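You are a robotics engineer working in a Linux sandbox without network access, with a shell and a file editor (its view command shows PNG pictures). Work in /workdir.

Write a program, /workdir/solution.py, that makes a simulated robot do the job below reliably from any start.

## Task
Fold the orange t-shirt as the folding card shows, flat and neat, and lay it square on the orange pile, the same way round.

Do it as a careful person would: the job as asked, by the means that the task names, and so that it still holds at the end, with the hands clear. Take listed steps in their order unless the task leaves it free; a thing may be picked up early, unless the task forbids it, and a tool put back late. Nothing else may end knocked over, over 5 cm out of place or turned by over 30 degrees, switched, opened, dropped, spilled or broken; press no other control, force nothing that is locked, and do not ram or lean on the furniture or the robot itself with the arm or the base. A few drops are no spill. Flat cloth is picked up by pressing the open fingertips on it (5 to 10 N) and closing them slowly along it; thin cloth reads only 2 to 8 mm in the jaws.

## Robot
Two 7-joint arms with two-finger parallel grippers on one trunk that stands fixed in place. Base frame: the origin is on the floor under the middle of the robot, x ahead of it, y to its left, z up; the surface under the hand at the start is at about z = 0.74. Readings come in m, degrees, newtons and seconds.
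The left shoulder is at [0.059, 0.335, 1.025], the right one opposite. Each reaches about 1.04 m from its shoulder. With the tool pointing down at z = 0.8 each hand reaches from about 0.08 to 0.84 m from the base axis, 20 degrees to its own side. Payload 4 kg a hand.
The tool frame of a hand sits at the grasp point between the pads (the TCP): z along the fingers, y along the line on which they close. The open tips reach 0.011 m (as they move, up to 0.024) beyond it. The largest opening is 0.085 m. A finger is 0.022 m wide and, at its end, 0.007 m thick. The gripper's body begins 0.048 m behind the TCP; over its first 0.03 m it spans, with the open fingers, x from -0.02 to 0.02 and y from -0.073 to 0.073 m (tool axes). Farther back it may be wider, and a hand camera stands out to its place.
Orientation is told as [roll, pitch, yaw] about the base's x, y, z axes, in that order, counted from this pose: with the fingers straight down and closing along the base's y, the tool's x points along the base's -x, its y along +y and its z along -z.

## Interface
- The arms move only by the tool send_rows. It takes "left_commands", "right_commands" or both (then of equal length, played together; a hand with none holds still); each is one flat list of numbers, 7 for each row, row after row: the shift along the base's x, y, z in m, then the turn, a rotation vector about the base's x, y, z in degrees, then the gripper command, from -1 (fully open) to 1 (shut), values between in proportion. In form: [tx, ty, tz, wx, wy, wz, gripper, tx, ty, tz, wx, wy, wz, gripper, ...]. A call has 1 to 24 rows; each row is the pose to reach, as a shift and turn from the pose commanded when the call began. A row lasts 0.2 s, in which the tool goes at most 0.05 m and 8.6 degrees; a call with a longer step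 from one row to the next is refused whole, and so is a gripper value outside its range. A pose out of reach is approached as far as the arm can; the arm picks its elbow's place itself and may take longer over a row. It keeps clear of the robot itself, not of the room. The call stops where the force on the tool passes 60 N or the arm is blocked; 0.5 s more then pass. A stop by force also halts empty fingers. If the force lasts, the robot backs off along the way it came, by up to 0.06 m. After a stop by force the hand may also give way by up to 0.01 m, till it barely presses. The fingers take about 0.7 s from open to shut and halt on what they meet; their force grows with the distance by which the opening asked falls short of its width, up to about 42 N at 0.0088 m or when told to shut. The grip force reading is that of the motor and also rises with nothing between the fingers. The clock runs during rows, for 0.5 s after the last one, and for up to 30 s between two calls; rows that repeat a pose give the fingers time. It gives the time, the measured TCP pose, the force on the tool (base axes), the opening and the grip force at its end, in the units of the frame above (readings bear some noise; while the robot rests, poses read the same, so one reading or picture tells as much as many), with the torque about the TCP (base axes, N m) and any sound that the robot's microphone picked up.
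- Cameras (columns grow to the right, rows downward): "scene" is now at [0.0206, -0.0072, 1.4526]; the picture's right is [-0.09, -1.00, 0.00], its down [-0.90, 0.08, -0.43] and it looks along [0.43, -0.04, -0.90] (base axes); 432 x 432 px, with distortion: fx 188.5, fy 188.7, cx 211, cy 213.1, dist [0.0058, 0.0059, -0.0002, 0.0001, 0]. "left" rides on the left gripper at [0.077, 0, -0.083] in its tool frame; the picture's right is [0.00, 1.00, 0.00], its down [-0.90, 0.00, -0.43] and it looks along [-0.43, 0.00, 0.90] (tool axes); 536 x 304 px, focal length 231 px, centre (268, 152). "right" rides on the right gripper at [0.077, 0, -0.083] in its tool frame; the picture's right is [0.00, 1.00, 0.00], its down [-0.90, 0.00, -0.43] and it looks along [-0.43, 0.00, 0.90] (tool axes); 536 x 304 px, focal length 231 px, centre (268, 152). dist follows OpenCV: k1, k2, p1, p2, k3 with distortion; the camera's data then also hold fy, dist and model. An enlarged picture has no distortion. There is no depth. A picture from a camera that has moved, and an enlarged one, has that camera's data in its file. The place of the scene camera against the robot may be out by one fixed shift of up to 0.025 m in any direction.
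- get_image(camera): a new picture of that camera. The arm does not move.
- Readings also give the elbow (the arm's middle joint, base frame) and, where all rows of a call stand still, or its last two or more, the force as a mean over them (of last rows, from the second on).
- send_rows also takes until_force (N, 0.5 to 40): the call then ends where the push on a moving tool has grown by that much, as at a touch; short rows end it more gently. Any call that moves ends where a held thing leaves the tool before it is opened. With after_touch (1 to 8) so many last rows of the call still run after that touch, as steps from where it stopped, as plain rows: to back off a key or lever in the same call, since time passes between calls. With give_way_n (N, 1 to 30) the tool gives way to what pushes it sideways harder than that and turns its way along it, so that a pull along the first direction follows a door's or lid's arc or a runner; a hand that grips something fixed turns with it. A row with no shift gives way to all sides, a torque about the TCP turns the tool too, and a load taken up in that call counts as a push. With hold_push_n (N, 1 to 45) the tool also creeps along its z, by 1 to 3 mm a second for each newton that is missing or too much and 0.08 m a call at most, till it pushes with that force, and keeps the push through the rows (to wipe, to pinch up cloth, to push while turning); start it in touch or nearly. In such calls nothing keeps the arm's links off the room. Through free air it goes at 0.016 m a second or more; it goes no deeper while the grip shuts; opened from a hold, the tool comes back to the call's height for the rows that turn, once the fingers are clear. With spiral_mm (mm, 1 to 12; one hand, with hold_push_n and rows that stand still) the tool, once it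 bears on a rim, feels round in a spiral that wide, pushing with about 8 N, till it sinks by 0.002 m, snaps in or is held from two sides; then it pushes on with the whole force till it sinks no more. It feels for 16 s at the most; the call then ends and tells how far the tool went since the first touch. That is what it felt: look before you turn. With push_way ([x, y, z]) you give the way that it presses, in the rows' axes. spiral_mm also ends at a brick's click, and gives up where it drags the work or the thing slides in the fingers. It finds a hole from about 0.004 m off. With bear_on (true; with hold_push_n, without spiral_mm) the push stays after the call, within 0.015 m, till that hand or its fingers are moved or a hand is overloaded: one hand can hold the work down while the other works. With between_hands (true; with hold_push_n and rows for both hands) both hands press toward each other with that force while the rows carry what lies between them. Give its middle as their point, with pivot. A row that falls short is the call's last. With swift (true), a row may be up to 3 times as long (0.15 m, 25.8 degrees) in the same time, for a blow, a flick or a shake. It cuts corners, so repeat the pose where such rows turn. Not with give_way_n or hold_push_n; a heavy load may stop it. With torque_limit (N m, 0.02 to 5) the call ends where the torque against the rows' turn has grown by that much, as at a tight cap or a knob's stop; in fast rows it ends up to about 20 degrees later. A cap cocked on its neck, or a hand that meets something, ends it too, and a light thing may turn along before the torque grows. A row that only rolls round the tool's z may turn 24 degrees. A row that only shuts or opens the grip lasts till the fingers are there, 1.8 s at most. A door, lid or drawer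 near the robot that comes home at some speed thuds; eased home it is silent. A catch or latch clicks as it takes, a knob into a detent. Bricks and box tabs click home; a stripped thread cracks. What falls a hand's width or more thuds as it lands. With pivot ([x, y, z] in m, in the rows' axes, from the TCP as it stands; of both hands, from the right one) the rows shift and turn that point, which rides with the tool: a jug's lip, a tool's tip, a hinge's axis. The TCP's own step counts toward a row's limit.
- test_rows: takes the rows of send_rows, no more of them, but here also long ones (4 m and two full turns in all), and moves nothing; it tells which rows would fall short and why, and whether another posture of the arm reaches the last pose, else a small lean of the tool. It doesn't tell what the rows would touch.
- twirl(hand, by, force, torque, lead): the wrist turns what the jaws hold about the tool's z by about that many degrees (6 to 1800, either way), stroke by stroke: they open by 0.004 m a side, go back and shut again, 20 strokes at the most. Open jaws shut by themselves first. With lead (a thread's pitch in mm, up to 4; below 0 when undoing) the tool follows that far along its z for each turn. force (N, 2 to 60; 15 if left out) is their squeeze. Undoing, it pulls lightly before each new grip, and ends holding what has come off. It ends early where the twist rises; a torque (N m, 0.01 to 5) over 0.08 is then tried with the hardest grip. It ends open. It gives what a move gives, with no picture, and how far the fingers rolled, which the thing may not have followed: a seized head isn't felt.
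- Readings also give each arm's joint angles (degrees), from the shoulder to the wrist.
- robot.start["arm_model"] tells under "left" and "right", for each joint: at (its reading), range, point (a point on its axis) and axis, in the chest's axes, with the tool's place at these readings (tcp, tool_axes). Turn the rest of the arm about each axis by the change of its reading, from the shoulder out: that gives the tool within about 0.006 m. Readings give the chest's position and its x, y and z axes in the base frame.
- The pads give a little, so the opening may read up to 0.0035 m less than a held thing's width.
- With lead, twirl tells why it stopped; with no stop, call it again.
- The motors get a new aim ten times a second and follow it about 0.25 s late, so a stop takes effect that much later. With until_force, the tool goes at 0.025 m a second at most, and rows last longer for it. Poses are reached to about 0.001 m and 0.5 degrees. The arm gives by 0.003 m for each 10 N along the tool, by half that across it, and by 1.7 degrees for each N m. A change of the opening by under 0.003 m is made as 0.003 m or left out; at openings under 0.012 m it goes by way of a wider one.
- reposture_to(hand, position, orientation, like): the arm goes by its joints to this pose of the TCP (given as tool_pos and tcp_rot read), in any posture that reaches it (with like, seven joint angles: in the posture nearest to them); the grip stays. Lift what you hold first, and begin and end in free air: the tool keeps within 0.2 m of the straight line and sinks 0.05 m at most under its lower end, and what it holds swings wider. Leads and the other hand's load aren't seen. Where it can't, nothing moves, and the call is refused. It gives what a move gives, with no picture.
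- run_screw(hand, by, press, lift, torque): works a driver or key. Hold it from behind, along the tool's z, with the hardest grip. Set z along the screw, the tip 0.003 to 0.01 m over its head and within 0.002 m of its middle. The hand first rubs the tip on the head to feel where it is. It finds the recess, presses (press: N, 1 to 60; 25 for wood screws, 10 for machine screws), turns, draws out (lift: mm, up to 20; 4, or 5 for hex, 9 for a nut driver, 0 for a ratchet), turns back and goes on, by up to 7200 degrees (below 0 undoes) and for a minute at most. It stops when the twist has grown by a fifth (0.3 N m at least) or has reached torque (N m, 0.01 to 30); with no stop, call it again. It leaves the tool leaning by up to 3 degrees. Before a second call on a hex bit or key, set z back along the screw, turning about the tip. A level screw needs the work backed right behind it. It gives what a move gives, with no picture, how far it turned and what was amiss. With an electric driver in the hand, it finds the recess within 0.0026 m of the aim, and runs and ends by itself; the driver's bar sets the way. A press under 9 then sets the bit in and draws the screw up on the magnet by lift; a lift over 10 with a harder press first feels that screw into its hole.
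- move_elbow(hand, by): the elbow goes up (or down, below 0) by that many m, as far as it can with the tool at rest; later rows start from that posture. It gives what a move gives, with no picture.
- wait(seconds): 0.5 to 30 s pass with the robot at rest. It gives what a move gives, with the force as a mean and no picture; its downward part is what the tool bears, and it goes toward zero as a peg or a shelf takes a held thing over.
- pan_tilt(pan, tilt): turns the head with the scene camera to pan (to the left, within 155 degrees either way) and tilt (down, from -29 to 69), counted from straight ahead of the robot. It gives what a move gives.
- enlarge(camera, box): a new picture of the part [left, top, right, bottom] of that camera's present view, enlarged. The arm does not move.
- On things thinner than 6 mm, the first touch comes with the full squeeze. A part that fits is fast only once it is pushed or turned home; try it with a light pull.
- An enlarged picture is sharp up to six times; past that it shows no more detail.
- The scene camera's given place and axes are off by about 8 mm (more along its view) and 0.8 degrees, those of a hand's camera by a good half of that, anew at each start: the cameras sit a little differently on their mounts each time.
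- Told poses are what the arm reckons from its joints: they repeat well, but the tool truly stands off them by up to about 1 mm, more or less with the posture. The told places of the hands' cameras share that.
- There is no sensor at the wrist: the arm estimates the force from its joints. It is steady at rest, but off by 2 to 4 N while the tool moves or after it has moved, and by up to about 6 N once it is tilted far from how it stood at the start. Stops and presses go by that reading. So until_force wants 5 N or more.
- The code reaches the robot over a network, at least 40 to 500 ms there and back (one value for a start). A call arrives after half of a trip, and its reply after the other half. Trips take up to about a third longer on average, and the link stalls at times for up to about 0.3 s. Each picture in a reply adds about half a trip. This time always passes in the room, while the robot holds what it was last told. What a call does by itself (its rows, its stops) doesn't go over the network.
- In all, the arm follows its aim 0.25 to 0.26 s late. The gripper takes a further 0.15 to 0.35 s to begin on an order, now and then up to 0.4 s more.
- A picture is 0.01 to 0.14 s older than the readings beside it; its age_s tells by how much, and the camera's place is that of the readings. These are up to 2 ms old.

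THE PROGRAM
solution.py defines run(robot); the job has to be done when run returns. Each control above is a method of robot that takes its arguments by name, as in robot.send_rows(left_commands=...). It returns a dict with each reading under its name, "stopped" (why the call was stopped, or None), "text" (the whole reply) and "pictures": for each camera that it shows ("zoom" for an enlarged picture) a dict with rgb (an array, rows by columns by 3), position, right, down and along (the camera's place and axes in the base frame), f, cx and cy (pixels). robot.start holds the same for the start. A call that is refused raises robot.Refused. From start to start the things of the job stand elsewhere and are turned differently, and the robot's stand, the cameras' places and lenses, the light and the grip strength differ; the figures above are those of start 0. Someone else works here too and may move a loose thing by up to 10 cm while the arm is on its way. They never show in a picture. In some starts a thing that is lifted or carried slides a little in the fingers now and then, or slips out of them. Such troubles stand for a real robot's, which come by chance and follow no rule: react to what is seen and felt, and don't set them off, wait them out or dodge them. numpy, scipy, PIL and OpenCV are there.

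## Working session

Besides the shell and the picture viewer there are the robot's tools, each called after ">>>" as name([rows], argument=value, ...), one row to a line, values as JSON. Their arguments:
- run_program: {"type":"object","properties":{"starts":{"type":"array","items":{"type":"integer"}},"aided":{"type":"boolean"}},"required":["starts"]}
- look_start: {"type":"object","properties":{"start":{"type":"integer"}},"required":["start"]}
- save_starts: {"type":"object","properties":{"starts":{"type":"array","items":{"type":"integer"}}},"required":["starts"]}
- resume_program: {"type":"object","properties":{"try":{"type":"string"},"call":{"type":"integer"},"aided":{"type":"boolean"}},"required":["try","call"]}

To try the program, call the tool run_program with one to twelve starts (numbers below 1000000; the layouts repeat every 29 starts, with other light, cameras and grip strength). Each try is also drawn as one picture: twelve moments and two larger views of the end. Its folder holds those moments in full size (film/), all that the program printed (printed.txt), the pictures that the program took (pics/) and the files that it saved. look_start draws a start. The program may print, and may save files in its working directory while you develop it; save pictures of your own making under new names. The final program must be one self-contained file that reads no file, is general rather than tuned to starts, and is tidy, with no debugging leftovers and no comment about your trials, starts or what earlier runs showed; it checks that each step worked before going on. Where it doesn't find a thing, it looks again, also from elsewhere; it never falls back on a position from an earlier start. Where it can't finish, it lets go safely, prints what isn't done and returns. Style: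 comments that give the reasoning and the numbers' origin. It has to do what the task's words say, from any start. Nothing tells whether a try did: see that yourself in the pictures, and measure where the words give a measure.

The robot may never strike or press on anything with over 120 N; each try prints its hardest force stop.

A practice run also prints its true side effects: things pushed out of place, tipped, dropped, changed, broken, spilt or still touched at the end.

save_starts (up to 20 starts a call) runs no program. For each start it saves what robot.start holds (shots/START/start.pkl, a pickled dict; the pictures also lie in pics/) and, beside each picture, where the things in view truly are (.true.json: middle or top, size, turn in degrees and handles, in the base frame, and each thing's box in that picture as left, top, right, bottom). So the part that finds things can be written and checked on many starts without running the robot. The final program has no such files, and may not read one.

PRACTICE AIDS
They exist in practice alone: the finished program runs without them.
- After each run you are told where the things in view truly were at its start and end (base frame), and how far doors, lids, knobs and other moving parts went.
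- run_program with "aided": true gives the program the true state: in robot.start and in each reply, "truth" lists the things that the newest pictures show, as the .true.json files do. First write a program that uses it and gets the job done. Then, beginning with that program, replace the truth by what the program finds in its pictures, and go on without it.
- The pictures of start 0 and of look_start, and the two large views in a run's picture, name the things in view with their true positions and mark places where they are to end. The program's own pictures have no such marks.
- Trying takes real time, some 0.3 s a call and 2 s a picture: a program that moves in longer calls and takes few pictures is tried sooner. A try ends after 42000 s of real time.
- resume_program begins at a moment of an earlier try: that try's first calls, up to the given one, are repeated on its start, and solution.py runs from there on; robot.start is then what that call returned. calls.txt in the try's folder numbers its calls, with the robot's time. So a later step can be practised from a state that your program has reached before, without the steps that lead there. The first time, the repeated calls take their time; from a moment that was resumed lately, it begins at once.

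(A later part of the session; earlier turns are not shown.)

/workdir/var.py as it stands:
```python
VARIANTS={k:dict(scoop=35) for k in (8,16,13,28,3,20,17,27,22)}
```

```bash
cd /workdir && ls && wc -l sol.py dev.py var.py && cat sol.py | sed -n 1,420p
```

```text
dev.py
errors.pkl
exp1.py
exp2.py
exp3.py
exp4.py
exp5.py
fake.py
fin.py
lg.sh
lib0.py
log.txt
mkres.py
pf.py
pf2.py
pick.py
pics
po.py
runs
sheet.py
shots
sol.py
sol_010.py
sol_012.py
sol_014.py
solution.py
start0
t1.py
tools.py
v
var.py
zs.py
  859 sol.py
   63 dev.py
    1 var.py
  923 total
"""Fold the orange t-shirt as its card shows and lay it on the orange pile."""
from collections import namedtuple

import cv2
import numpy as np
from scipy.ndimage import map_coordinates
from scipy.spatial.transform import Rotation

HANDS = ("left", "right")
SIDE = {"left": 1, "right": -1}
AHEAD, LEFT, UP = np.eye(3)
FINGERS_DOWN = np.diag([-1.0, 1.0, -1.0])

TABLE = 0.74
TIP = 0.024
WRIST = 0.334
NEAREST, FARTHEST = 0.265, 0.715
HAND_CAMERA = np.array([0.077, 0, -0.083 - TIP])

HALF_SHIRT = np.array([(0, 0), (0, 0.166), (0.258, 0.167), (0.248, 0.203), (0.337, 0.258),
                       (0.349, 0.245), (0.395, 0.165), (0.433, 0.072), (0.448, 0.054),
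                       (0.438, 0.04), (0.433, 0)])
LENGTH = 0.448
ELBOW_LEAN = {"left": -20, "right": 5}

Pose = namedtuple("Pose", "tip R opening")
Grip = namedtuple("Grip", "depth opening tilt thickness")

FLIP_GRIP = Grip(0.017, 0.025, 2, 0.002)
CORNER_GRIP = Grip(0.021, 0.026, 3, 0.002)
CUFF_GRIP = Grip(0.024, 0.030, 3, 0.002)
HEM_GRIP = Grip(0.027, 0.031, 7, 0.004)
PACKET_GRIP = Grip(0.028, 0.038, 8, 0.008)
HOLDS = 0.0014

FOLD_LINE = 0.09
PILE_TOP = TABLE + 0.042
HEAD_AIMS = ((12, 58), (12, 58), (-15, 55), (40, 55), (12, 42))


class P:
    flip_lat = 0.183
    stretch = 0.012
    roll_when = (0, 0.4)
    flip_roll = 17
    friction = 0.15
    half_hem = 0.079
    half_top = 0.081
    hem_to = 0.445
    hem_lat = 0.058
    packet_lat = 0.06
    packet_stretch = 0
    roll = 28
    touch = 0.105
    lay_in = 0.022
    lay_open = 0.03
    scoop = 0
    scoop_open = 0.06
    scoop_in = 0.015
    scoop_depth = 0.028
    hang_pitch = 25
    left_roll = 28
    rake = 0.008
    rake_always = False
    carry_step = 0.04
    lay_pitch = 0
    lay_z = 0.03
    lay_step = 0.03
    stop = None


class Trouble(Exception):
    """The job cannot go on."""


def note(*a):
    pass


# ---------------------------------------------------------------- geometry

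def turn(axis, degrees):
    axis = np.asarray(axis, float)
    return Rotation.from_rotvec(axis / np.linalg.norm(axis) * np.radians(degrees)).as_matrix()


def upright(yaw):
    return turn(UP, yaw) @ FINGERS_DOWN


def closing_along(way, about):
    yaw = np.degrees(np.arctan2(way[1], way[0])) - 90
    return upright(about + (yaw - about + 90) % 180 - 90)


class Frame:
    def __init__(self, origin, yaw):
        self.origin, self.yaw, self.R = np.array(origin, float), yaw, turn(UP, yaw)
        self.along, self.across = self.R[:, 0], self.R[:, 1]

    def at(self, along, across=0.0, up=0.0):
        return self.origin + np.stack(np.broadcast_arrays(along, across, up), -1) @ self.R.T

    def local(self, points):
        return (points - self.origin) @ self.R


def robust_fit(misfit, spread, scales):
    spread = np.asarray(spread, float)
    x = np.zeros(len(spread))
    for scale in scales:
        for _ in range(5):
            r = misfit(x)
            slope = np.stack([(misfit(x + 0.02 * d) - r) / 0.02 for d in np.diag(spread)], 1)
            weight = 100 / len(r) / (scale ** 2 + r ** 2)
            weighted = slope.T * weight
            x = x - spread * np.linalg.solve(weighted @ slope + np.eye(len(x)), weighted @ r + x / spread)
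    return x


# ------------------------------------------------------------------ seeing

class View:
    def __init__(self, picture):
        self.rgb = picture["rgb"]
        self.place = np.array(picture["position"], float)
        self.axes = np.array([picture[k] for k in ("right", "down", "along")], float)
        self.focal = np.array([picture["f"], picture.get("fy", picture["f"])])
        self.centre = np.array([picture["cx"], picture["cy"]])

    def corrected(self, error):
        view = object.__new__(View)
        view.__dict__.update(self.__dict__)
        view.place = self.place + error[:3] @ self.axes
        view.axes = Rotation.from_rotvec(error[3:]).as_matrix() @ self.axes
        return view

    def pixels(self, points):
        seen = (points - self.place) @ self.axes.T
        return seen[..., :2] / np.maximum(seen[..., 2:], 1e-3) * self.focal + self.centre

    def points(self, pixels, z):
        flat = (pixels - self.centre) / self.focal
        rays = flat @ self.axes[:2] + self.axes[2]
        return self.place + rays * ((z - self.place[2]) / rays[..., 2:])


def is_orange(rgb):
    r, g, b = np.moveaxis(rgb.astype(np.float32), -1, 0)
    return (r - b > 0.47 * r) & (g - b < 0.52 * (r - b)) & (r > 25)


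def is_yellow(rgb):
    r, g, b = np.moveaxis(rgb.astype(np.float32), -1, 0)
    return (r - b > 0.5 * r) & (g - b > 0.68 * (r - b)) & (r > 60)


class Plan:
    CELL = 0.001

    def __init__(self, view, middle, half, z):
        self.middle, self.half, self.z = middle, half, z
        self.corner = np.asarray(middle[:2]) - half
        cells = np.arange(0, 2 * half, self.CELL)
        x, y = np.meshgrid(self.corner[0] + cells, self.corner[1] + cells, indexing="ij")
        pixels = view.pixels(np.stack([x, y, np.full_like(x, z)], -1)).astype(np.float32)
        self.rgb = cv2.remap(cv2.GaussianBlur(view.rgb, (3, 3), 0.6), pixels, None, cv2.INTER_LINEAR)
        self.orange = cv2.morphologyEx(is_orange(self.rgb).astype(np.uint8), cv2.MORPH_OPEN, np.ones((3, 3)))

    def to_points(self, cells):
        flat = self.corner + np.asarray(cells) * self.CELL
        return np.concatenate([flat, np.full(flat.shape[:-1] + (1,), self.z)], -1)

    def things(self, least=0.015):
        solid = np.zeros_like(self.orange)
        cv2.drawContours(solid, cv2.findContours(self.orange, cv2.RETR_EXTERNAL, cv2.CHAIN_APPROX_NONE)[0], -1, 1, -1)
        cores = (cv2.distanceTransform(solid, cv2.DIST_L2, 5) * self.CELL > 0.025).astype(np.uint8)
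        gap, owner = cv2.distanceTransformWithLabels(1 - cores, cv2.DIST_L2, 5)
        masks = ((owner == label) & (solid > 0) & (gap * self.CELL < 0.07) for label in np.unique(owner[cores > 0]))
        found = [Patch(self, mask.astype(np.uint8)) for mask in masks if mask.sum() * self.CELL ** 2 > least]
        return sorted(found, key=lambda patch: -patch.area)


class Patch:
    def __init__(self, plan, mask):
        self.plan, self.mask = plan, mask
        cells = np.argwhere(mask)
        self.area = len(cells) * plan.CELL ** 2
        self.middle = plan.to_points(cells.mean(0))
        line = max(cv2.findContours(mask, cv2.RETR_EXTERNAL, cv2.CHAIN_APPROX_NONE)[0], key=len)
        self.outline = plan.to_points(line[:, 0, ::-1])
        self.field = plan.CELL * (cv2.distanceTransform(1 - mask, cv2.DIST_L2, 5)
                                  - cv2.distanceTransform(mask, cv2.DIST_L2, 5))
        yellow = np.argwhere(is_yellow(plan.rgb) & (self.field < -0.005))
        self.print = plan.to_points(yellow.mean(0)) if len(yellow) * plan.CELL ** 2 > 0.0008 else None

    def outside(self, points):
        cells = (np.asarray(points)[..., :2] - self.plan.corner) / self.plan.CELL
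        return map_coordinates(self.field, cells.reshape(-1, 2).T, order=1, mode="nearest").reshape(cells.shape[:-1])

    def farthest(self, way, near):
        gap = np.linalg.norm(self.outline - near, axis=1)
        rim = self.outline[gap < max(0.06, gap.min() + 0.02)]
        return rim[rim @ way > (rim @ way).max() - 0.002 * np.linalg.norm(way)].mean(0)

    def reach(self, start, way):
        steps = np.arange(0, 0.5, 0.0005)
        return steps[np.argmax(self.outside(start + steps[:, None] * way) > 0)]


def sides_of(patch, frame, *alongs):
    return np.array([np.mean([side * patch.reach(frame.at(along), side * frame.across) for along in alongs])
                     for side in (-1, 1)])


def collar_middle(patch, shirt):
    tips = [patch.farthest(shirt.along + 0.15 * side * shirt.across, shirt.at(LENGTH, side * 0.054)) for side in (1, -1)]
    return shirt.local(np.mean(tips, 0))[1].clip(-0.012, 0.012)


def shirt_outline(right=-1.0, left=1.0):
    corners = np.vstack([HALF_SHIRT, HALF_SHIRT[-2::-1] * [1, -1]])
    run = np.r_[0, np.cumsum(np.linalg.norm(np.diff(corners, axis=0), axis=1))]
    along, across = (np.interp(np.arange(0, run[-1], 0.005), run, c) for c in corners.T)
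    return along, across.clip(right, left)


def fit_shirt(patch, yaw, right=-1.0, left=1.0, hint=None):
    along, across = shirt_outline(right, left)
    moments = cv2.moments(np.c_[along, across].astype(np.float32))
    middle = np.array([moments["m10"], moments["m01"], 0]) / moments["m00"]

    def fitted(start, used, scales):
        def frame(x):
            centre = start.at(*middle) + [x[0], x[1], 0]
            return Frame(centre - turn(UP, start.yaw + x[2]) @ middle, start.yaw + x[2])
        return frame(robust_fit(lambda x: patch.outside(frame(x).at(along[used], across[used])), [0.05, 0.05, 20], scales))

    starts = [fitted(Frame([*patch.middle[:2], TABLE] - turn(UP, yaw) @ middle, yaw), along > -1, (0.03, 0.01))]
    used = (across > right) & (across < left) & (np.abs(across) < 0.17)
    fits = [fitted(start, used, (0.008, 0.003)) for start in starts + [hint] * (hint is not None)]
    return min(fits, key=lambda fit: np.abs(patch.outside(fit.at(along[used], across[used]))).clip(0, 0.01).mean())


def fit_strip(patch, yaw, span):
    frame = Frame([*patch.middle[:2], TABLE], yaw)
    for _ in range(3):
        along = np.linspace(-span, span, 15)
        left, right = (np.array([patch.reach(frame.at(s), side * frame.across) for s in along]) for side in (1, -1))
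        slope, shift = np.polyfit(along, (left - right) / 2, 1)
        frame = Frame(frame.at(0, shift), frame.yaw + np.degrees(slope))
    return frame, np.median(left + right)


# ------------------------------------------------------------------ moving

class Arm:
    def __init__(self, model, chest):
        self.angles = np.array(model["at"], float)
        self.points = np.array(model["point"]) + chest
        self.axes = np.array(model["axis"], float)
        self.limits = np.array(model["range"], float)
        self.tcp = np.array(model["tcp"]) + chest
        self.R = Rotation.from_matrix(np.array(model["tool_axes"]).T).as_matrix()
        self.shoulder = np.array([self.points[1][0], self.points[0][1], self.points[1][2]])

    def forward(self, angles):
        R, shift, points, axes = np.eye(3), np.zeros(3), [], []
        for point, axis, change in zip(self.points, self.axes, angles - self.angles):
            points.append(R @ point + shift)
            axes.append(R @ axis)
            step = turn(axes[-1], change)
            R, shift = step @ R, step @ (shift - points[-1]) + points[-1]
        return R @ self.tcp + shift, R @ self.R, np.array(points), np.array(axes)

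    def posture(self, side, tcp, R, lean):
        wrist = tcp - (WRIST - TIP) * R[:, 2] - self.shoulder
        heading = np.degrees(np.arctan2(wrist[1], wrist[0]))
        results = []
        for roll in (-120, 0, 120):
            angles = np.array([-side * heading, 30, lean, 90, 0, 60, roll])
            for _ in range(30):
                at, axes_now, points, axes = self.forward(angles)
                error = np.r_[tcp - at, 0.3 * Rotation.from_matrix(R @ axes_now.T).as_rotvec()]
                jacobian = np.vstack([np.cross(axes, at - points).T, 0.3 * axes.T])
                jacobian[:, 2] = 0
                step = jacobian.T @ np.linalg.solve(jacobian @ jacobian.T + 1e-4 * np.eye(6), error)
                step *= 0.3 / max(0.3, np.abs(step).max())
                angles = np.clip(angles + np.degrees(step), *self.limits.T)
            results.append((np.linalg.norm(error), angles))
        return min(results, key=lambda result: result[0])[1]

    def strain(self, tip, R):
        distance = np.linalg.norm(tip - WRIST * R[:, 2] - self.shoulder)
        return max(NEAREST - distance, distance - FARTHEST, 0)

    def leant(self, tip, R, axis=None):
        if axis is None:
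            axis = np.cross(R[:, 2], tip - self.shoulder)
        options = (turn(axis, degrees) @ R for degrees in sorted(range(-60, 61), key=abs))
        return min(options, key=lambda option: self.strain(tip, option))


class Rig:
    def __init__(self, robot):
        self.robot, self.now = robot, dict(robot.start)
        chest = np.array(self.now["chest position"])
        self.arms = {hand: Arm(self.now["arm_model"][hand], chest) for hand in HANDS}
        self.asked = {hand: self.opening(hand) for hand in HANDS}
        self.errors = {camera: np.zeros(6) for camera in ("scene",) + HANDS}
        self.scene = None

    def call(self, name, **arguments):
        reply = getattr(self.robot, name)(**arguments)
        self.now.update(reply)
        return reply

    def opening(self, hand):
        return self.now[hand + "_opening"]

    def pose(self, hand):
        R = Rotation.from_euler("xyz", self.now[hand + "_tcp_rot"], degrees=True).as_matrix() @ FINGERS_DOWN
        return Pose(np.array(self.now[hand + "_tool_pos"]) + TIP * R[:, 2], R, self.asked[hand])

    def play(self, paths, **options):
        count = len(next(iter(paths.values())))
        for part in np.array_split(np.arange(count), -(-count // 24)):
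            rows = {}
            for hand, path in paths.items():
                start, numbers = self.pose(hand), []
                for tip, R, opening in (path[i] for i in part):
                    numbers += [*(tip - start.tip - TIP * (R[:, 2] - start.R[:, 2])),
                                *Rotation.from_matrix(R @ start.R.T).as_rotvec(degrees=True),
                                np.clip(1 - 2 * opening / 0.085, -1, 1)]
                    self.asked[hand] = opening
                rows[hand + "_commands"] = [float(number) for number in numbers]
            stopped = self.call("send_rows", **rows, **options)["stopped"]
            if stopped:
                raise Trouble(stopped)

    def move(self, *stops, step=0.04):
        last = {hand: self.pose(hand) for hand in stops[0]}
        paths = {hand: [] for hand in last}
        for stop in stops:
            stop = {hand: pose._replace(R=self.arms[hand].leant(pose.tip, pose.R)) for hand, pose in stop.items()}
            turns = {hand: Rotation.from_matrix(stop[hand].R @ last[hand].R.T) for hand in stop}
            rows = int(1 + max(max(np.linalg.norm(stop[hand].tip - last[hand].tip) / step,
                                   np.degrees(turns[hand].magnitude()) / 7.5) for hand in stop))
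            for hand, (tip, R, opening) in last.items():
                for share in np.arange(1, rows + 1) / rows:
                    paths[hand].append(Pose(tip + share * (stop[hand].tip - tip),
                                            Rotation.from_rotvec(share * turns[hand].as_rotvec()).as_matrix() @ R,
                                            stop[hand].opening))
            last = stop
        self.play(paths)

    def shift(self, hands, *offsets, opening=None):
        poses = {hand: self.pose(hand) for hand in hands}
        self.move(*({hand: Pose(tip + offset, R, asked if opening is None else opening)
                     for hand, (tip, R, asked) in poses.items()} for offset in offsets))

    def rest_pose(self, hand):
        return Pose(np.array([0.5, 0.3 * SIDE[hand], TABLE + 0.24]), upright(-135 * SIDE[hand]), 0.04)

    def straighten(self, hand):
        tip, R, _ = self.rest_pose(hand)
        tcp = tip - TIP * R[:, 2]
        angles = self.arms[hand].posture(SIDE[hand], tcp, R, ELBOW_LEAN[hand])
        if np.abs(angles - self.now[hand + "_joint angles"]).max() > 12:
            self.call("reposture_to", hand=hand, position=tcp.tolist(), like=angles.tolist(),
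                      orientation=Rotation.from_matrix(R @ FINGERS_DOWN).as_euler("xyz", degrees=True).tolist())

    def rest(self):
        away = [hand for hand in HANDS if np.linalg.norm(self.pose(hand).tip - self.rest_pose(hand).tip) > 0.01]
        if away:
            raised = {}
            for hand in away:
                tip, R, _ = self.pose(hand)
                raised[hand] = Pose(tip + UP * max(0, TABLE + 0.14 - tip[2]), R, 0.04)
            self.move(raised, {hand: self.rest_pose(hand) for hand in away})
            for hand in away:
                self.straighten(hand)

    def holds(self, hand):
        return self.asked[hand] == 0 and self.opening(hand) > HOLDS

    def aim(self, pan, tilt):
        self.call("pan_tilt", pan=pan, tilt=tilt)
        self.scene = self.picture("scene")

    def picture(self, camera):
        return View(self.call("get_image", camera=camera)["pictures"][camera])

    def zoom(self, middle, half, camera="scene"):
        whole = self.scene if camera == "scene" else self.picture(camera)
        square = [[middle[0] + x, middle[1] + y, TABLE] for x in (-half, half) for y in (-half, half)]
        pixels = whole.pixels(np.array(square)).clip(0, whole.rgb.shape[1::-1])
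        box = [int(edge) for edge in (*pixels.min(0), *pixels.max(0))]
        return View(self.call("enlarge", camera=camera, box=box)["pictures"]["zoom"]).corrected(self.errors[camera])

    def overhead(self, middle, half):
        R = upright(-135) @ turn(LEFT, 15)
        self.move({"left": Pose(np.r_[middle[:2], TABLE + 0.48] - R @ HAND_CAMERA, R, 0.085)})
        return self.zoom(middle, half, "left")


# ----------------------------------------------------------------- the job

class Job:
    def __init__(self, robot):
        self.rig = Rig(robot)
        self.middle = self.pile_middle = None
        self.shirt = None
        self.pile = None

    def search(self):
        rig = self.rig
        rig.shift(HANDS, np.zeros(3))
        for pan, tilt in HEAD_AIMS:
            rig.aim(pan, tilt)
```

```bash
cd /workdir && sed -n 420,860p sol.py
```

```text
            rig.aim(pan, tilt)
            things = Plan(rig.scene, (0.5, 0.1), 0.6, TABLE).things()
            if len(things) > 1:
                self.middle, self.pile_middle = things[0].middle, things[1].middle
                return
            rig.rest()
        raise Trouble("the shirt and its pile are not both to be seen")

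    def calibrate(self):
        rig = self.rig
        sights = []
        for turned in (False, True):
            if turned:
                for hand in HANDS:
                    rig.straighten(hand)
            scene = rig.zoom(self.middle, 0.3)
            for shirt in Plan(scene, self.middle, 0.36, TABLE + 0.002).things()[:1]:
                for index, hand in enumerate(HANDS):
                    view = rig.picture(hand)
                    plan = Plan(view, self.middle, 0.36, TABLE + 0.002)
                    for patch in plan.things()[:1]:
                        rim = patch.outline[::6]
                        cells = np.round((rim[:, :2] - plan.corner) / plan.CELL).astype(int)
                        darkest = cv2.erode(plan.rgb[..., 0], np.ones((15, 15)))[tuple(cells.T)]
                        clear = darkest > 0.55 * np.median(plan.rgb[..., 0][patch.mask > 0])
                        sights.append((scene, shirt, view, index + 1, view.pixels(rim[clear])))
        if not sights:
            raise Trouble("the hands' cameras do not see the shirt")

        def misfit(x):
            errors = x.reshape(3, 6)
            return np.concatenate([
                shirt.outside(scene.points(scene.corrected(errors[0]).pixels(
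                    view.corrected(errors[index]).points(pixels, shirt.plan.z)), shirt.plan.z))
                for scene, shirt, view, index, pixels in sights])

        spread = [0.015] * 3 + [0.014] * 3 + ([0.004] * 3 + [0.008] * 3) * 2
        x = robust_fit(misfit, spread, (0.02, 0.008, 0.003, 0.0015))
        note("calibration", np.percentile(np.abs(misfit(x)), [50, 90]) * 1000)
        rig.errors = dict(zip(rig.errors, x.reshape(3, 6)))

    def find(self, near, half, height, views):
        patch = None
        for view in views:
            things = Plan(view(near, half), near, half + 0.06, TABLE + height).things()
            gaps = [np.linalg.norm((thing.middle - near)[:2]) for thing in things]
            if min(gaps, default=1) > 0.16:
                half += 0.08
                continue
            patch = things[np.argmin(gaps)]
            if min(gaps) < 0.04:
                break
            near = patch.middle
        if patch is None:
            raise Trouble("the orange cloth is not to be seen any more")
        return patch

    def look(self, height=0.002, half=0.3):
        self.rig.rest()
        patch = self.find(self.middle, half, height, (self.rig.zoom, self.rig.zoom, self.rig.overhead))
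        self.middle = patch.middle
        return patch

    def look_at_pile(self):
        patch = self.find(self.pile_middle, 0.18, 0.032, (self.rig.zoom, self.rig.zoom, self.rig.overhead))
        self.pile_middle = patch.middle
        return patch

    def measure_pile(self, height):
        patch = self.find(self.pile_middle, 0.17, height, (self.rig.overhead, self.rig.overhead, self.rig.zoom))
        if patch.print is None:
            raise Trouble("no print shows on top of the pile")
        way = patch.middle - patch.print
        frame, width = fit_strip(patch, np.degrees(np.arctan2(way[1], way[0])), 0.07)
        along = frame.local(patch.outline)[:, 0]
        note("pile", frame.origin[:2], frame.yaw, width, np.ptp(along))
        return Frame([*frame.at((along.min() + along.max()) / 2)[:2], PILE_TOP], frame.yaw), patch

    def follow_pile(self, pile, seen):
        plan = Plan(self.rig.zoom(seen.middle, 0.24), seen.middle, 0.3, seen.plan.z)
        for patch in plan.things():
            if patch.print is not None and seen.print is not None and abs(patch.area / seen.area - 1) < 0.15:
                note("follow", patch.print - seen.print, patch.area / seen.area)
                if np.linalg.norm(patch.print - seen.print) > 0.008:
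                    before, after = (fit_strip(thing, pile.yaw, 0.06)[0].yaw for thing in (seen, patch))
                    self.pile_middle = patch.middle
                    return Frame(patch.print + turn(UP, after - before) @ (pile.origin - seen.print), pile.yaw + after - before)
        return pile

    def has_moved(self, patch):
        old = patch.plan
        new = Plan(self.rig.zoom(old.middle, old.half - 0.06), old.middle, old.half, old.z)
        fresh = (new.orange > cv2.dilate(old.orange, np.ones((15, 15)))) & (patch.field < 0.03)
        return fresh.sum() * Plan.CELL ** 2 > 0.0006

    def bite(self, hand, edge, inward, grip, yaw=None, roll=0):
        R = turn(np.cross(inward, UP), grip.tilt) @ closing_along(inward, -135 * SIDE[hand] if yaw is None else yaw)
        tip = edge + inward * (grip.depth - grip.opening / 2)
        R = self.rig.arms[hand].leant(tip, turn(R[:, 1], -roll) @ R, R[:, 1])
        slope = np.sin(np.radians(grip.tilt))
        tip[2] = (TABLE + max(grip.thickness - grip.opening / 2 * slope, (grip.opening / 2 + 0.005) * slope)
                  + 0.011 * abs(R[2, 0]) - 0.03 * max(0, grip.opening - 0.02))
        return Pose(tip, R, grip.opening)

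    def scoop(self, hand, edge, inward, roll):
        R = turn(np.cross(inward, UP), P.scoop) @ closing_along(inward, -90)
        R = turn(R[:, 1], -roll) @ R
        slope = np.radians(P.scoop)
        tip = edge + inward * (P.scoop_in + P.scoop_open / 2 * np.cos(slope))
        tip[2] = TABLE + (P.scoop_open / 2 + 0.007) * np.sin(slope) + 0.011 * abs(R[2, 0])
        return Pose(tip + R[:, 2] * 0.013 * (P.scoop_open / 0.085) ** 2, R, P.scoop_open)

    def take(self, plan, height=0.002, half=0.3, slide=None):
        rig = self.rig
        for attempt in range(4):
            patch = self.look(height, half)
            bites, found = plan(patch)

            def above(*heights):
                return ({hand: pose._replace(tip=pose.tip + UP * up) for hand, pose in bites.items()} for up in heights)

            rig.move(*above(0.08))
            if attempt < 2 and self.has_moved(patch):
                note("MOVED")
                continue
            if slide is None:
                rig.move(*above(0.035, 0.012, 0.003, -0.0012))
                rig.play({hand: [rig.pose(hand)._replace(opening=opening)
                                 for opening in (pose.opening, pose.opening, max(0.013, pose.opening / 2), 0)]
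                          for hand, pose in bites.items()}, hold_push_n=6)
            else:
                rig.move(*({hand: pose._replace(tip=pose.tip - share * slide + UP * up) for hand, pose in bites.items()}
                           for share, up in ((1, 0.04), (1, 0.012), (1, 0.002), (1, -0.001), (0.67, -0.001), (0.33, -0.001), (0, -0.001))))
                note("slid", rig.now["left_force"], rig.now["right_force"])
                rig.play({hand: [rig.pose(hand)._replace(opening=opening) for opening in (pose.opening / 2, 0)]
                          for hand, pose in bites.items()})
            note("pinch", [rig.opening(hand) * 1000 for hand in bites])
            if all(map(rig.holds, bites)):
                return found
            self.let_go(np.zeros(3))
        raise Trouble("the fingers could not pick the cloth up")

    def carry(self, first, rest=(), step=0.04):
        rig = self.rig
        start = {hand: rig.pose(hand) for hand in HANDS}
        rig.move(*first, step=step)
        if not all(map(rig.holds, HANDS)):
            note("LOST", [rig.opening(hand) * 1000 for hand in HANDS])
            rig.move(*first[-2::-1], {hand: pose._replace(tip=pose.tip + UP * 0.008) for hand, pose in start.items()})
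            self.let_go(np.zeros(3))
            return False
        if rest:
            rig.move(*rest, step=step)
        return True

    def let_go(self, onward, opening=0.03):
        self.rig.shift(HANDS, np.zeros(3), opening=opening)
        self.rig.shift(HANDS, onward + UP * 0.004, onward * 1.3 + UP * 0.03)

    def flip(self):
        rig = self.rig

        def plan(patch):
            shirt = fit_shirt(patch, 0)
            note("shirt", shirt.origin[:2], shirt.yaw)
            tops = {hand: 0.3 + patch.reach(shirt.at(0.3, side * P.flip_lat), shirt.along) for hand, side in SIDE.items()}
            return ({hand: self.bite(hand, shirt.at(tops[hand], side * P.flip_lat), -shirt.along, FLIP_GRIP)
                     for hand, side in SIDE.items()}, (shirt, np.mean(list(tops.values())) - FLIP_GRIP.depth))

        rig.rest()
        y1 = min(0.0, self.look_at_pile().outline[:, 1].min() - 0.295)
        shirt, drop = self.take(plan)
        apart = np.linalg.norm(rig.pose("left").tip - rig.pose("right").tip)
        x0, y0 = shirt.origin[0], shirt.at(drop)[1]
        hem = x0 + 0.43

        def held(x, z, pitch, share=1.0, roll=0):
            frame = Frame([x, y0 + share * (y1 - y0), TABLE + z], shirt.yaw * (1 - share))
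            return {hand: Pose(frame.at(0, side * (apart + share * P.stretch) / 2),
                               turn(AHEAD, side * roll) @ turn(LEFT, -pitch) @ upright(frame.yaw - 90 * side), 0)
                    for hand, side in SIDE.items()}

        if not self.carry([held(x0 + drop - 0.015, 0.066, 0, 0.1)],
                          [held(x0 + 0.305, 0.236, 10, 0.4), held(x0 + 0.34, drop + 0.04, 25, 0.8),
                           held(hem + 0.025, drop + 0.045, 30)]):
            return
        note("up", [rig.opening(hand) * 1000 for hand in HANDS])
        path = []
        for share in (0.02, 0.08, 0.16, 0.27, 0.4, 0.54, 0.67, 0.8, 0.9):
            laid = share * drop
            hanging, pull = drop - laid, laid * np.interp(share, (0.16, 0.54), (0.4, P.friction))
            path.append(held(hem + 0.015 * (1 - share) - laid - pull * np.arcsinh(hanging / pull),
                             np.hypot(hanging, pull) - pull + 0.008, np.interp(share, (0, 0.8), (30, 0)),
                             roll=np.interp(share, P.roll_when, (0, P.flip_roll))))
        rig.move(*path, held(hem - drop, 0.013, 0, roll=P.flip_roll), step=0.035)
        note("down", [rig.opening(hand) * 1000 for hand in HANDS])
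        self.let_go(-AHEAD * 0.012, 0.035)
        self.middle = np.array([hem - 0.235, y1, TABLE])

    def turn_face_down(self):
        for _ in range(3):
            self.flip()
            patch = self.look()
            if patch.print is None:
                break
        else:
            raise Trouble("the shirt still lies face up")
        along, across = shirt_outline()
        for sweeps in range(3):
            self.shirt = fit_shirt(patch, 180)
            misfit = patch.outside(self.shirt.at(along, across))
            missing = misfit[(np.abs(across) < 0.1) & (along > 0.3)].max()
            note("flipped", self.shirt.origin[:2], self.shirt.yaw, "fit", np.percentile(np.abs(misfit), [50, 90, 100]) * 1000, "missing", missing, "body", sides_of(patch, self.shirt, 0.04, 0.12, 0.2))
            if np.median(np.abs(misfit)) > 0.015:
                raise Trouble("the shirt does not lie spread out")
            if missing < 0.03 and not (P.rake_always and sweeps == 0):
                return
            if sweeps < 2:
                self.open_collar(missing)
                patch = self.look()
        raise Trouble("the collar lies folded over")

    def open_collar(self, missing):
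        rig, shirt = self.rig, self.shirt
        R = closing_along(shirt.across, 180)
        pin = rig.arms["right"].leant(shirt.at(0.06), turn(R[:, 1], 20) @ R, R[:, 1])

        def poses(along, up, pin_up):
            return {"left": Pose(shirt.at(along, 0, up - 0.011), R, 0.08), "right": Pose(shirt.at(0.06, 0, pin_up), pin, 0)}

        start = min(0.27, LENGTH - 2 * missing - 0.03)
        rig.move(poses(start, 0.09, 0.08))
        rig.move(poses(start, 0.03, 0.02), poses(start, P.rake + 0.004, 0.004))
        rig.play({"right": [rig.pose("right")] * 3}, hold_push_n=5, bear_on=True)
        rig.move(*({"left": poses(along, up, 0)["left"]} for along, up in
                   ((start + 0.01, P.rake), (LENGTH - 0.01, P.rake + 0.002), (LENGTH + 0.02, 0.03))), step=0.02)
        note("raked")

    def swing_side(self, side, limits):
        rig = self.rig
        own, other = HANDS[::-side]
        grips = {other: CORNER_GRIP, own: CUFF_GRIP}

        def plan(patch):
            shirt = self.shirt = fit_shirt(patch, self.shirt.yaw, *limits, hint=self.shirt)
            out = side * shirt.across
            corner = shirt.local(patch.farthest(out - shirt.along, shirt.at(0, side * 0.166)))[0] + 0.018
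            edges = {other: shirt.at(corner, side * patch.reach(shirt.at(corner + 0.005), out)),
                     own: patch.farthest(out + 0.3 * shirt.along, shirt.at(0.33, side * 0.25)) - 0.004 * shirt.along}
            hem, top = (side * sides_of(patch, shirt, *alongs)[::side] for alongs in ((0.03, 0.07), (0.36, 0.39)))
            collar = side * collar_middle(patch, shirt)
            if limits[0] == -1:
                lines = {other: hem.mean() + P.half_hem, own: collar + P.half_top}
            else:
                lines = {other: hem[0] + 2 * P.half_hem, own: (collar + top[0] + 3 * P.half_top) / 2}
            note("side", shirt.origin[:2], shirt.yaw, "at", *[shirt.local(e)[:2] for e in edges.values()], "hem", hem, "top", top, "collar", collar, "lines", list(lines.values()))
            return {hand: self.bite(hand, edges[hand], -out, grips[hand], 180, -20 * (hand == other))
                    for hand in HANDS}, (shirt, edges, lines)

        shirt, edges, lines = self.take(plan)
        slack = {other: 0.004, own: -0.007}
        path = []
        for share in np.linspace(0.1, 1, 12):
            path.append({})
            for hand in HANDS:
                start = rig.pose(hand)
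                radius = max(0, side * shirt.local(edges[hand])[1] - grips[hand].depth - lines[hand].clip(0.06, 0.1) + slack[hand])
                tip = start.tip - side * shirt.across * radius * (1 - np.cos(np.pi * share))
                tip[2] = TABLE + 0.7 * radius * np.sin(np.pi * share) + 0.002 + (0.019 if hand == other else 0.014) * share
                path[-1][hand] = Pose(tip, turn(shirt.along, side * 25 * share * (hand == other)) @ start.R, 0)
        if self.carry(path[:5], path[5:]):
            note("over", [rig.opening(hand) * 1000 for hand in HANDS])
            self.let_go(-side * shirt.across * 0.018)
            self.middle = shirt.at(0.235)

    def fold_side(self, side, limits):
        for _ in range(3):
            self.swing_side(side, limits)
            if (side * self.shirt.local(self.look().outline)[:, 1]).max() < FOLD_LINE + 0.045:
                return
        raise Trouble("a side of the shirt would not stay folded")

    def draw_left(self, by):
        def plan(patch):
            shirt = self.shirt = fit_shirt(patch, self.shirt.yaw, -FOLD_LINE, 1, hint=self.shirt)
            return {hand: self.bite(hand, shirt.at(along, -patch.reach(shirt.at(along), -shirt.across)), shirt.across,
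                                    CUFF_GRIP, 180, roll)
                    for hand, along, roll in (("left", 0.35, 0), ("right", 0.05, -20))}, None

        self.take(plan)
        self.rig.shift(HANDS, UP * 0.008 + LEFT * 0.01, UP * 0.008 + LEFT * by)
        self.let_go(LEFT * 0.018)
        self.shirt = Frame(self.shirt.origin + LEFT * by, self.shirt.yaw)
        self.middle = self.middle + LEFT * by

    def fold_sides(self):
        self.fold_side(-1, (-1, 1))
        y = self.shirt.origin[1]
        ahead, aside, _ = self.shirt.at(0, 0.166) - self.rig.arms["left"].shoulder
        wanted = max(-aside - np.sqrt(max(0, 0.85 ** 2 - ahead ** 2)), -0.045 - y)
        if wanted > 0.02:
            self.draw_left(min(wanted + 0.015, self.look_at_pile().outline[:, 1].min() - 0.155 - y))
        self.fold_side(1, (-FOLD_LINE, 1))

    def swing_hem(self):
        rig = self.rig
        lat, grip = P.hem_lat, HEM_GRIP

        def collar_end(patch, strip):
            collar = strip.local(patch.outline)[:, 0].max()
            return collar, sides_of(patch, strip, collar - 0.05, collar - 0.07, collar - 0.09).mean()

        def plan(patch):
            strip, _ = fit_strip(patch, self.shirt.yaw, 0.17)
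            middle = sides_of(patch, strip, -0.19, -0.17).mean()
            hems = {hand: patch.reach(strip.at(0, middle - side * lat), -strip.along) for hand, side in SIDE.items()}
            note("strip", [np.ptp(sides_of(patch, strip, s)) for s in (-0.19, -0.1, 0, 0.1, 0.18)], list(hems.values()), collar_end(patch, strip), middle, strip.yaw, "collar", collar_middle(patch, Frame(strip.at(-0.225), strip.yaw)))
            return ({hand: self.bite(hand, strip.at(-hems[hand], middle - side * lat), strip.along, grip)
                     for hand, side in SIDE.items()}, (strip, collar_end(patch, strip)))

        def path(shares, collar, middle):
            last = collar - grip.opening / 2 - (LENGTH - P.hem_to) - grip.depth
            radius = (last - first) / 2
            return [{hand: Pose(strip.at(first + radius * (1 - np.cos(np.pi * share)),
                                         aside + share * (middle - aside) - side * lat,
                                         0.65 * radius * np.sin(np.pi * share) + 0.004 + 0.02 * share),
                                closing_along(strip.along, -90 * side), 0) for hand, side in SIDE.items()}
                    for share in shares]

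        strip, end = self.take(plan, 0.006, 0.26)
        self.shirt = strip
        first, aside, _ = np.mean([strip.local(rig.pose(hand).tip) for hand in HANDS], 0)
        if not self.carry(path(np.linspace(0.08, 0.43, 6), *end), step=0.045):
            return
        near = strip.at(end[0] - 0.1)
        for patch in Plan(rig.zoom(near, 0.16), near, 0.2, TABLE + 0.006).things()[:1]:
            now = np.array(collar_end(patch, strip))
            note("half", now - end)
            if np.abs(now - end - [-grip.opening / 2, 0]).max() < 0.03:
                end = now + [grip.opening / 2, 0]
        rig.move(*path(np.linspace(0.5, 1, 8), *end), step=0.045)
        note("hem", [rig.opening(hand) * 1000 for hand in HANDS])
        self.let_go(strip.along * 0.018, 0.035)
        self.middle = strip.at(end[0] - 0.12)

    def fold_hem(self):
        for _ in range(3):
            self.swing_hem()
            length = np.ptp(self.shirt.local(self.look(0.011, 0.26).outline)[:, 0])
            if length < 0.38:
                break
        if length > 0.27:
            raise Trouble("the hem did not come to the collar")

    def lift_onto_pile(self):
        rig = self.rig
        lat, grip = P.packet_lat, PACKET_GRIP
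        rolls = {"left": P.left_roll, "right": -P.roll}

        def plan(patch):
            packet, width = fit_strip(patch, self.shirt.yaw, 0.07)
            folds = {hand: patch.reach(packet.at(0, -side * lat), -packet.along) for hand, side in SIDE.items()}
            length = packet.local(patch.outline)[:, 0].max() + np.mean(list(folds.values()))
            note("packet", width, length, list(folds.values()), packet.yaw)
            return ({hand: self.scoop(hand, packet.at(-folds[hand], -side * lat), packet.along, rolls[hand]) if P.scoop else
                     self.bite(hand, packet.at(-folds[hand], -side * lat), packet.along, grip, -90, rolls[hand])
                     for hand, side in SIDE.items()}, (packet, length))

        def held(frame, along, up, pitch, share=1.0):
            def poses(degrees):
                return {hand: Pose(frame.at(along, side * (lat + share * P.packet_stretch / 2), up), frame.R @ turn(LEFT, -degrees)
                                   @ turn(AHEAD, -rolls[hand]) @ upright(-90), 0) for hand, side in SIDE.items()}
            return min((poses(degrees) for degrees in sorted(range(-45, 81, 5), key=lambda d: abs(d - pitch))),
                       key=lambda option: sum(rig.arms[hand].strain(*option[hand][:2]) for hand in HANDS))

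        pile, _ = self.measure_pile(0.032)
        rig.rest()
        seen = self.look_at_pile()
        packet, length = self.take(plan, 0.011, 0.17, self.shirt.along * (P.scoop_in + 0.012) if P.scoop else None)
        drop = length - (P.scoop_depth if P.scoop else grip.depth)
        clear = drop + 0.035
        here = Frame([*(rig.pose("left").tip + rig.pose("right").tip)[:2] / 2, TABLE], packet.yaw - 180)
        if not self.carry([held(here, -0.015, 0.05, -0.85 * P.scoop, 0)],
                          [held(here, -0.04, 0.13, -0.5 * P.scoop, 0.5), held(here, -0.06, drop + 0.02, 0.4 * P.hang_pitch),
                           held(here, -0.04, PILE_TOP - TABLE + clear, P.hang_pitch)], step=0.035):
            return False
        note("lifted", [rig.opening(hand) * 1000 for hand in HANDS])
        if not all(map(rig.holds, HANDS)):
            raise Trouble("the folded shirt slipped from a hand")
        pile = self.follow_pile(pile, seen)
        rig.move(held(pile, P.touch, clear, P.hang_pitch), step=P.carry_step)
        note("hang", np.degrees(np.arcsin(rig.pose("left").R[:, 2] @ pile.along / np.cos(np.radians(P.left_roll)))))
        end = P.lay_in - length / 2
        rig.move(held(pile, P.touch, drop, P.hang_pitch), held(pile, P.touch - 0.035, drop - 0.035, 0.9 * P.hang_pitch),
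                 held(pile, end + 0.07, 0.085, 10 + P.lay_pitch * 0.6), held(pile, end + 0.018, P.lay_z + 0.013, 4 + P.lay_pitch * 0.8),
                 held(pile, end, P.lay_z, P.lay_pitch), step=P.lay_step)
        note("laid", [rig.opening(hand) * 1000 for hand in HANDS])
        rig.shift(HANDS, np.zeros(3), opening=P.lay_open)
        poses = {hand: rig.pose(hand) for hand in HANDS}
        rig.move(*({hand: pose._replace(tip=pose.tip - back * pose.R[:, 2] + UP * up) for hand, pose in poses.items()}
                   for back, up in ((0.04, 0.005), (0.09, 0.04))), step=0.02)
        rig.rest()
        self.pile = pile
        return True

    def turn_onto_pile(self):
        if not any(self.lift_onto_pile() for _ in range(3)):
            raise Trouble("the folded shirt would not stay in the fingers")
        top, patch = self.measure_pile(0.05)
        rim = self.pile.local(patch.outline)[:, :2]
        note("result", rim.min(0), rim.max(0), "print", self.pile.local(patch.print)[:2], top.yaw - self.pile.yaw)
        self.rig.rest()

    def give_up(self):
        rig = self.rig
        if 0 in rig.asked.values():
            poses = {hand: rig.pose(hand) for hand in HANDS}
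            down = max(0, min(pose.tip[2] for pose in poses.values()) - PILE_TOP - 0.04)
            rig.shift(HANDS, -UP * down)
            self.let_go(np.zeros(3), 0.04)
        rig.rest()


def run(robot):
    job = Job(robot)
    steps = (("find the shirt and its pile", job.search), ("check the cameras", job.calibrate),
             ("turn the shirt face down", job.turn_face_down), ("fold sides and sleeves in", job.fold_sides),
             ("fold the hem to the collar", job.fold_hem), ("turn it over onto the pile", job.turn_onto_pile))
    for number, (_, step) in enumerate(steps):
        try:
            step()
        except (Trouble, robot.Refused) as trouble:
            note("TROUBLE", str(trouble))
            print(f"Not done: {', '.join(name for name, _ in steps[number:])} ({trouble}).")
            try:
                job.give_up()
            except (Trouble, robot.Refused) as more:
                print(f"The hands could not be brought clear ({more}).")
            return
    print("The shirt is folded and lies on its pile.")
```

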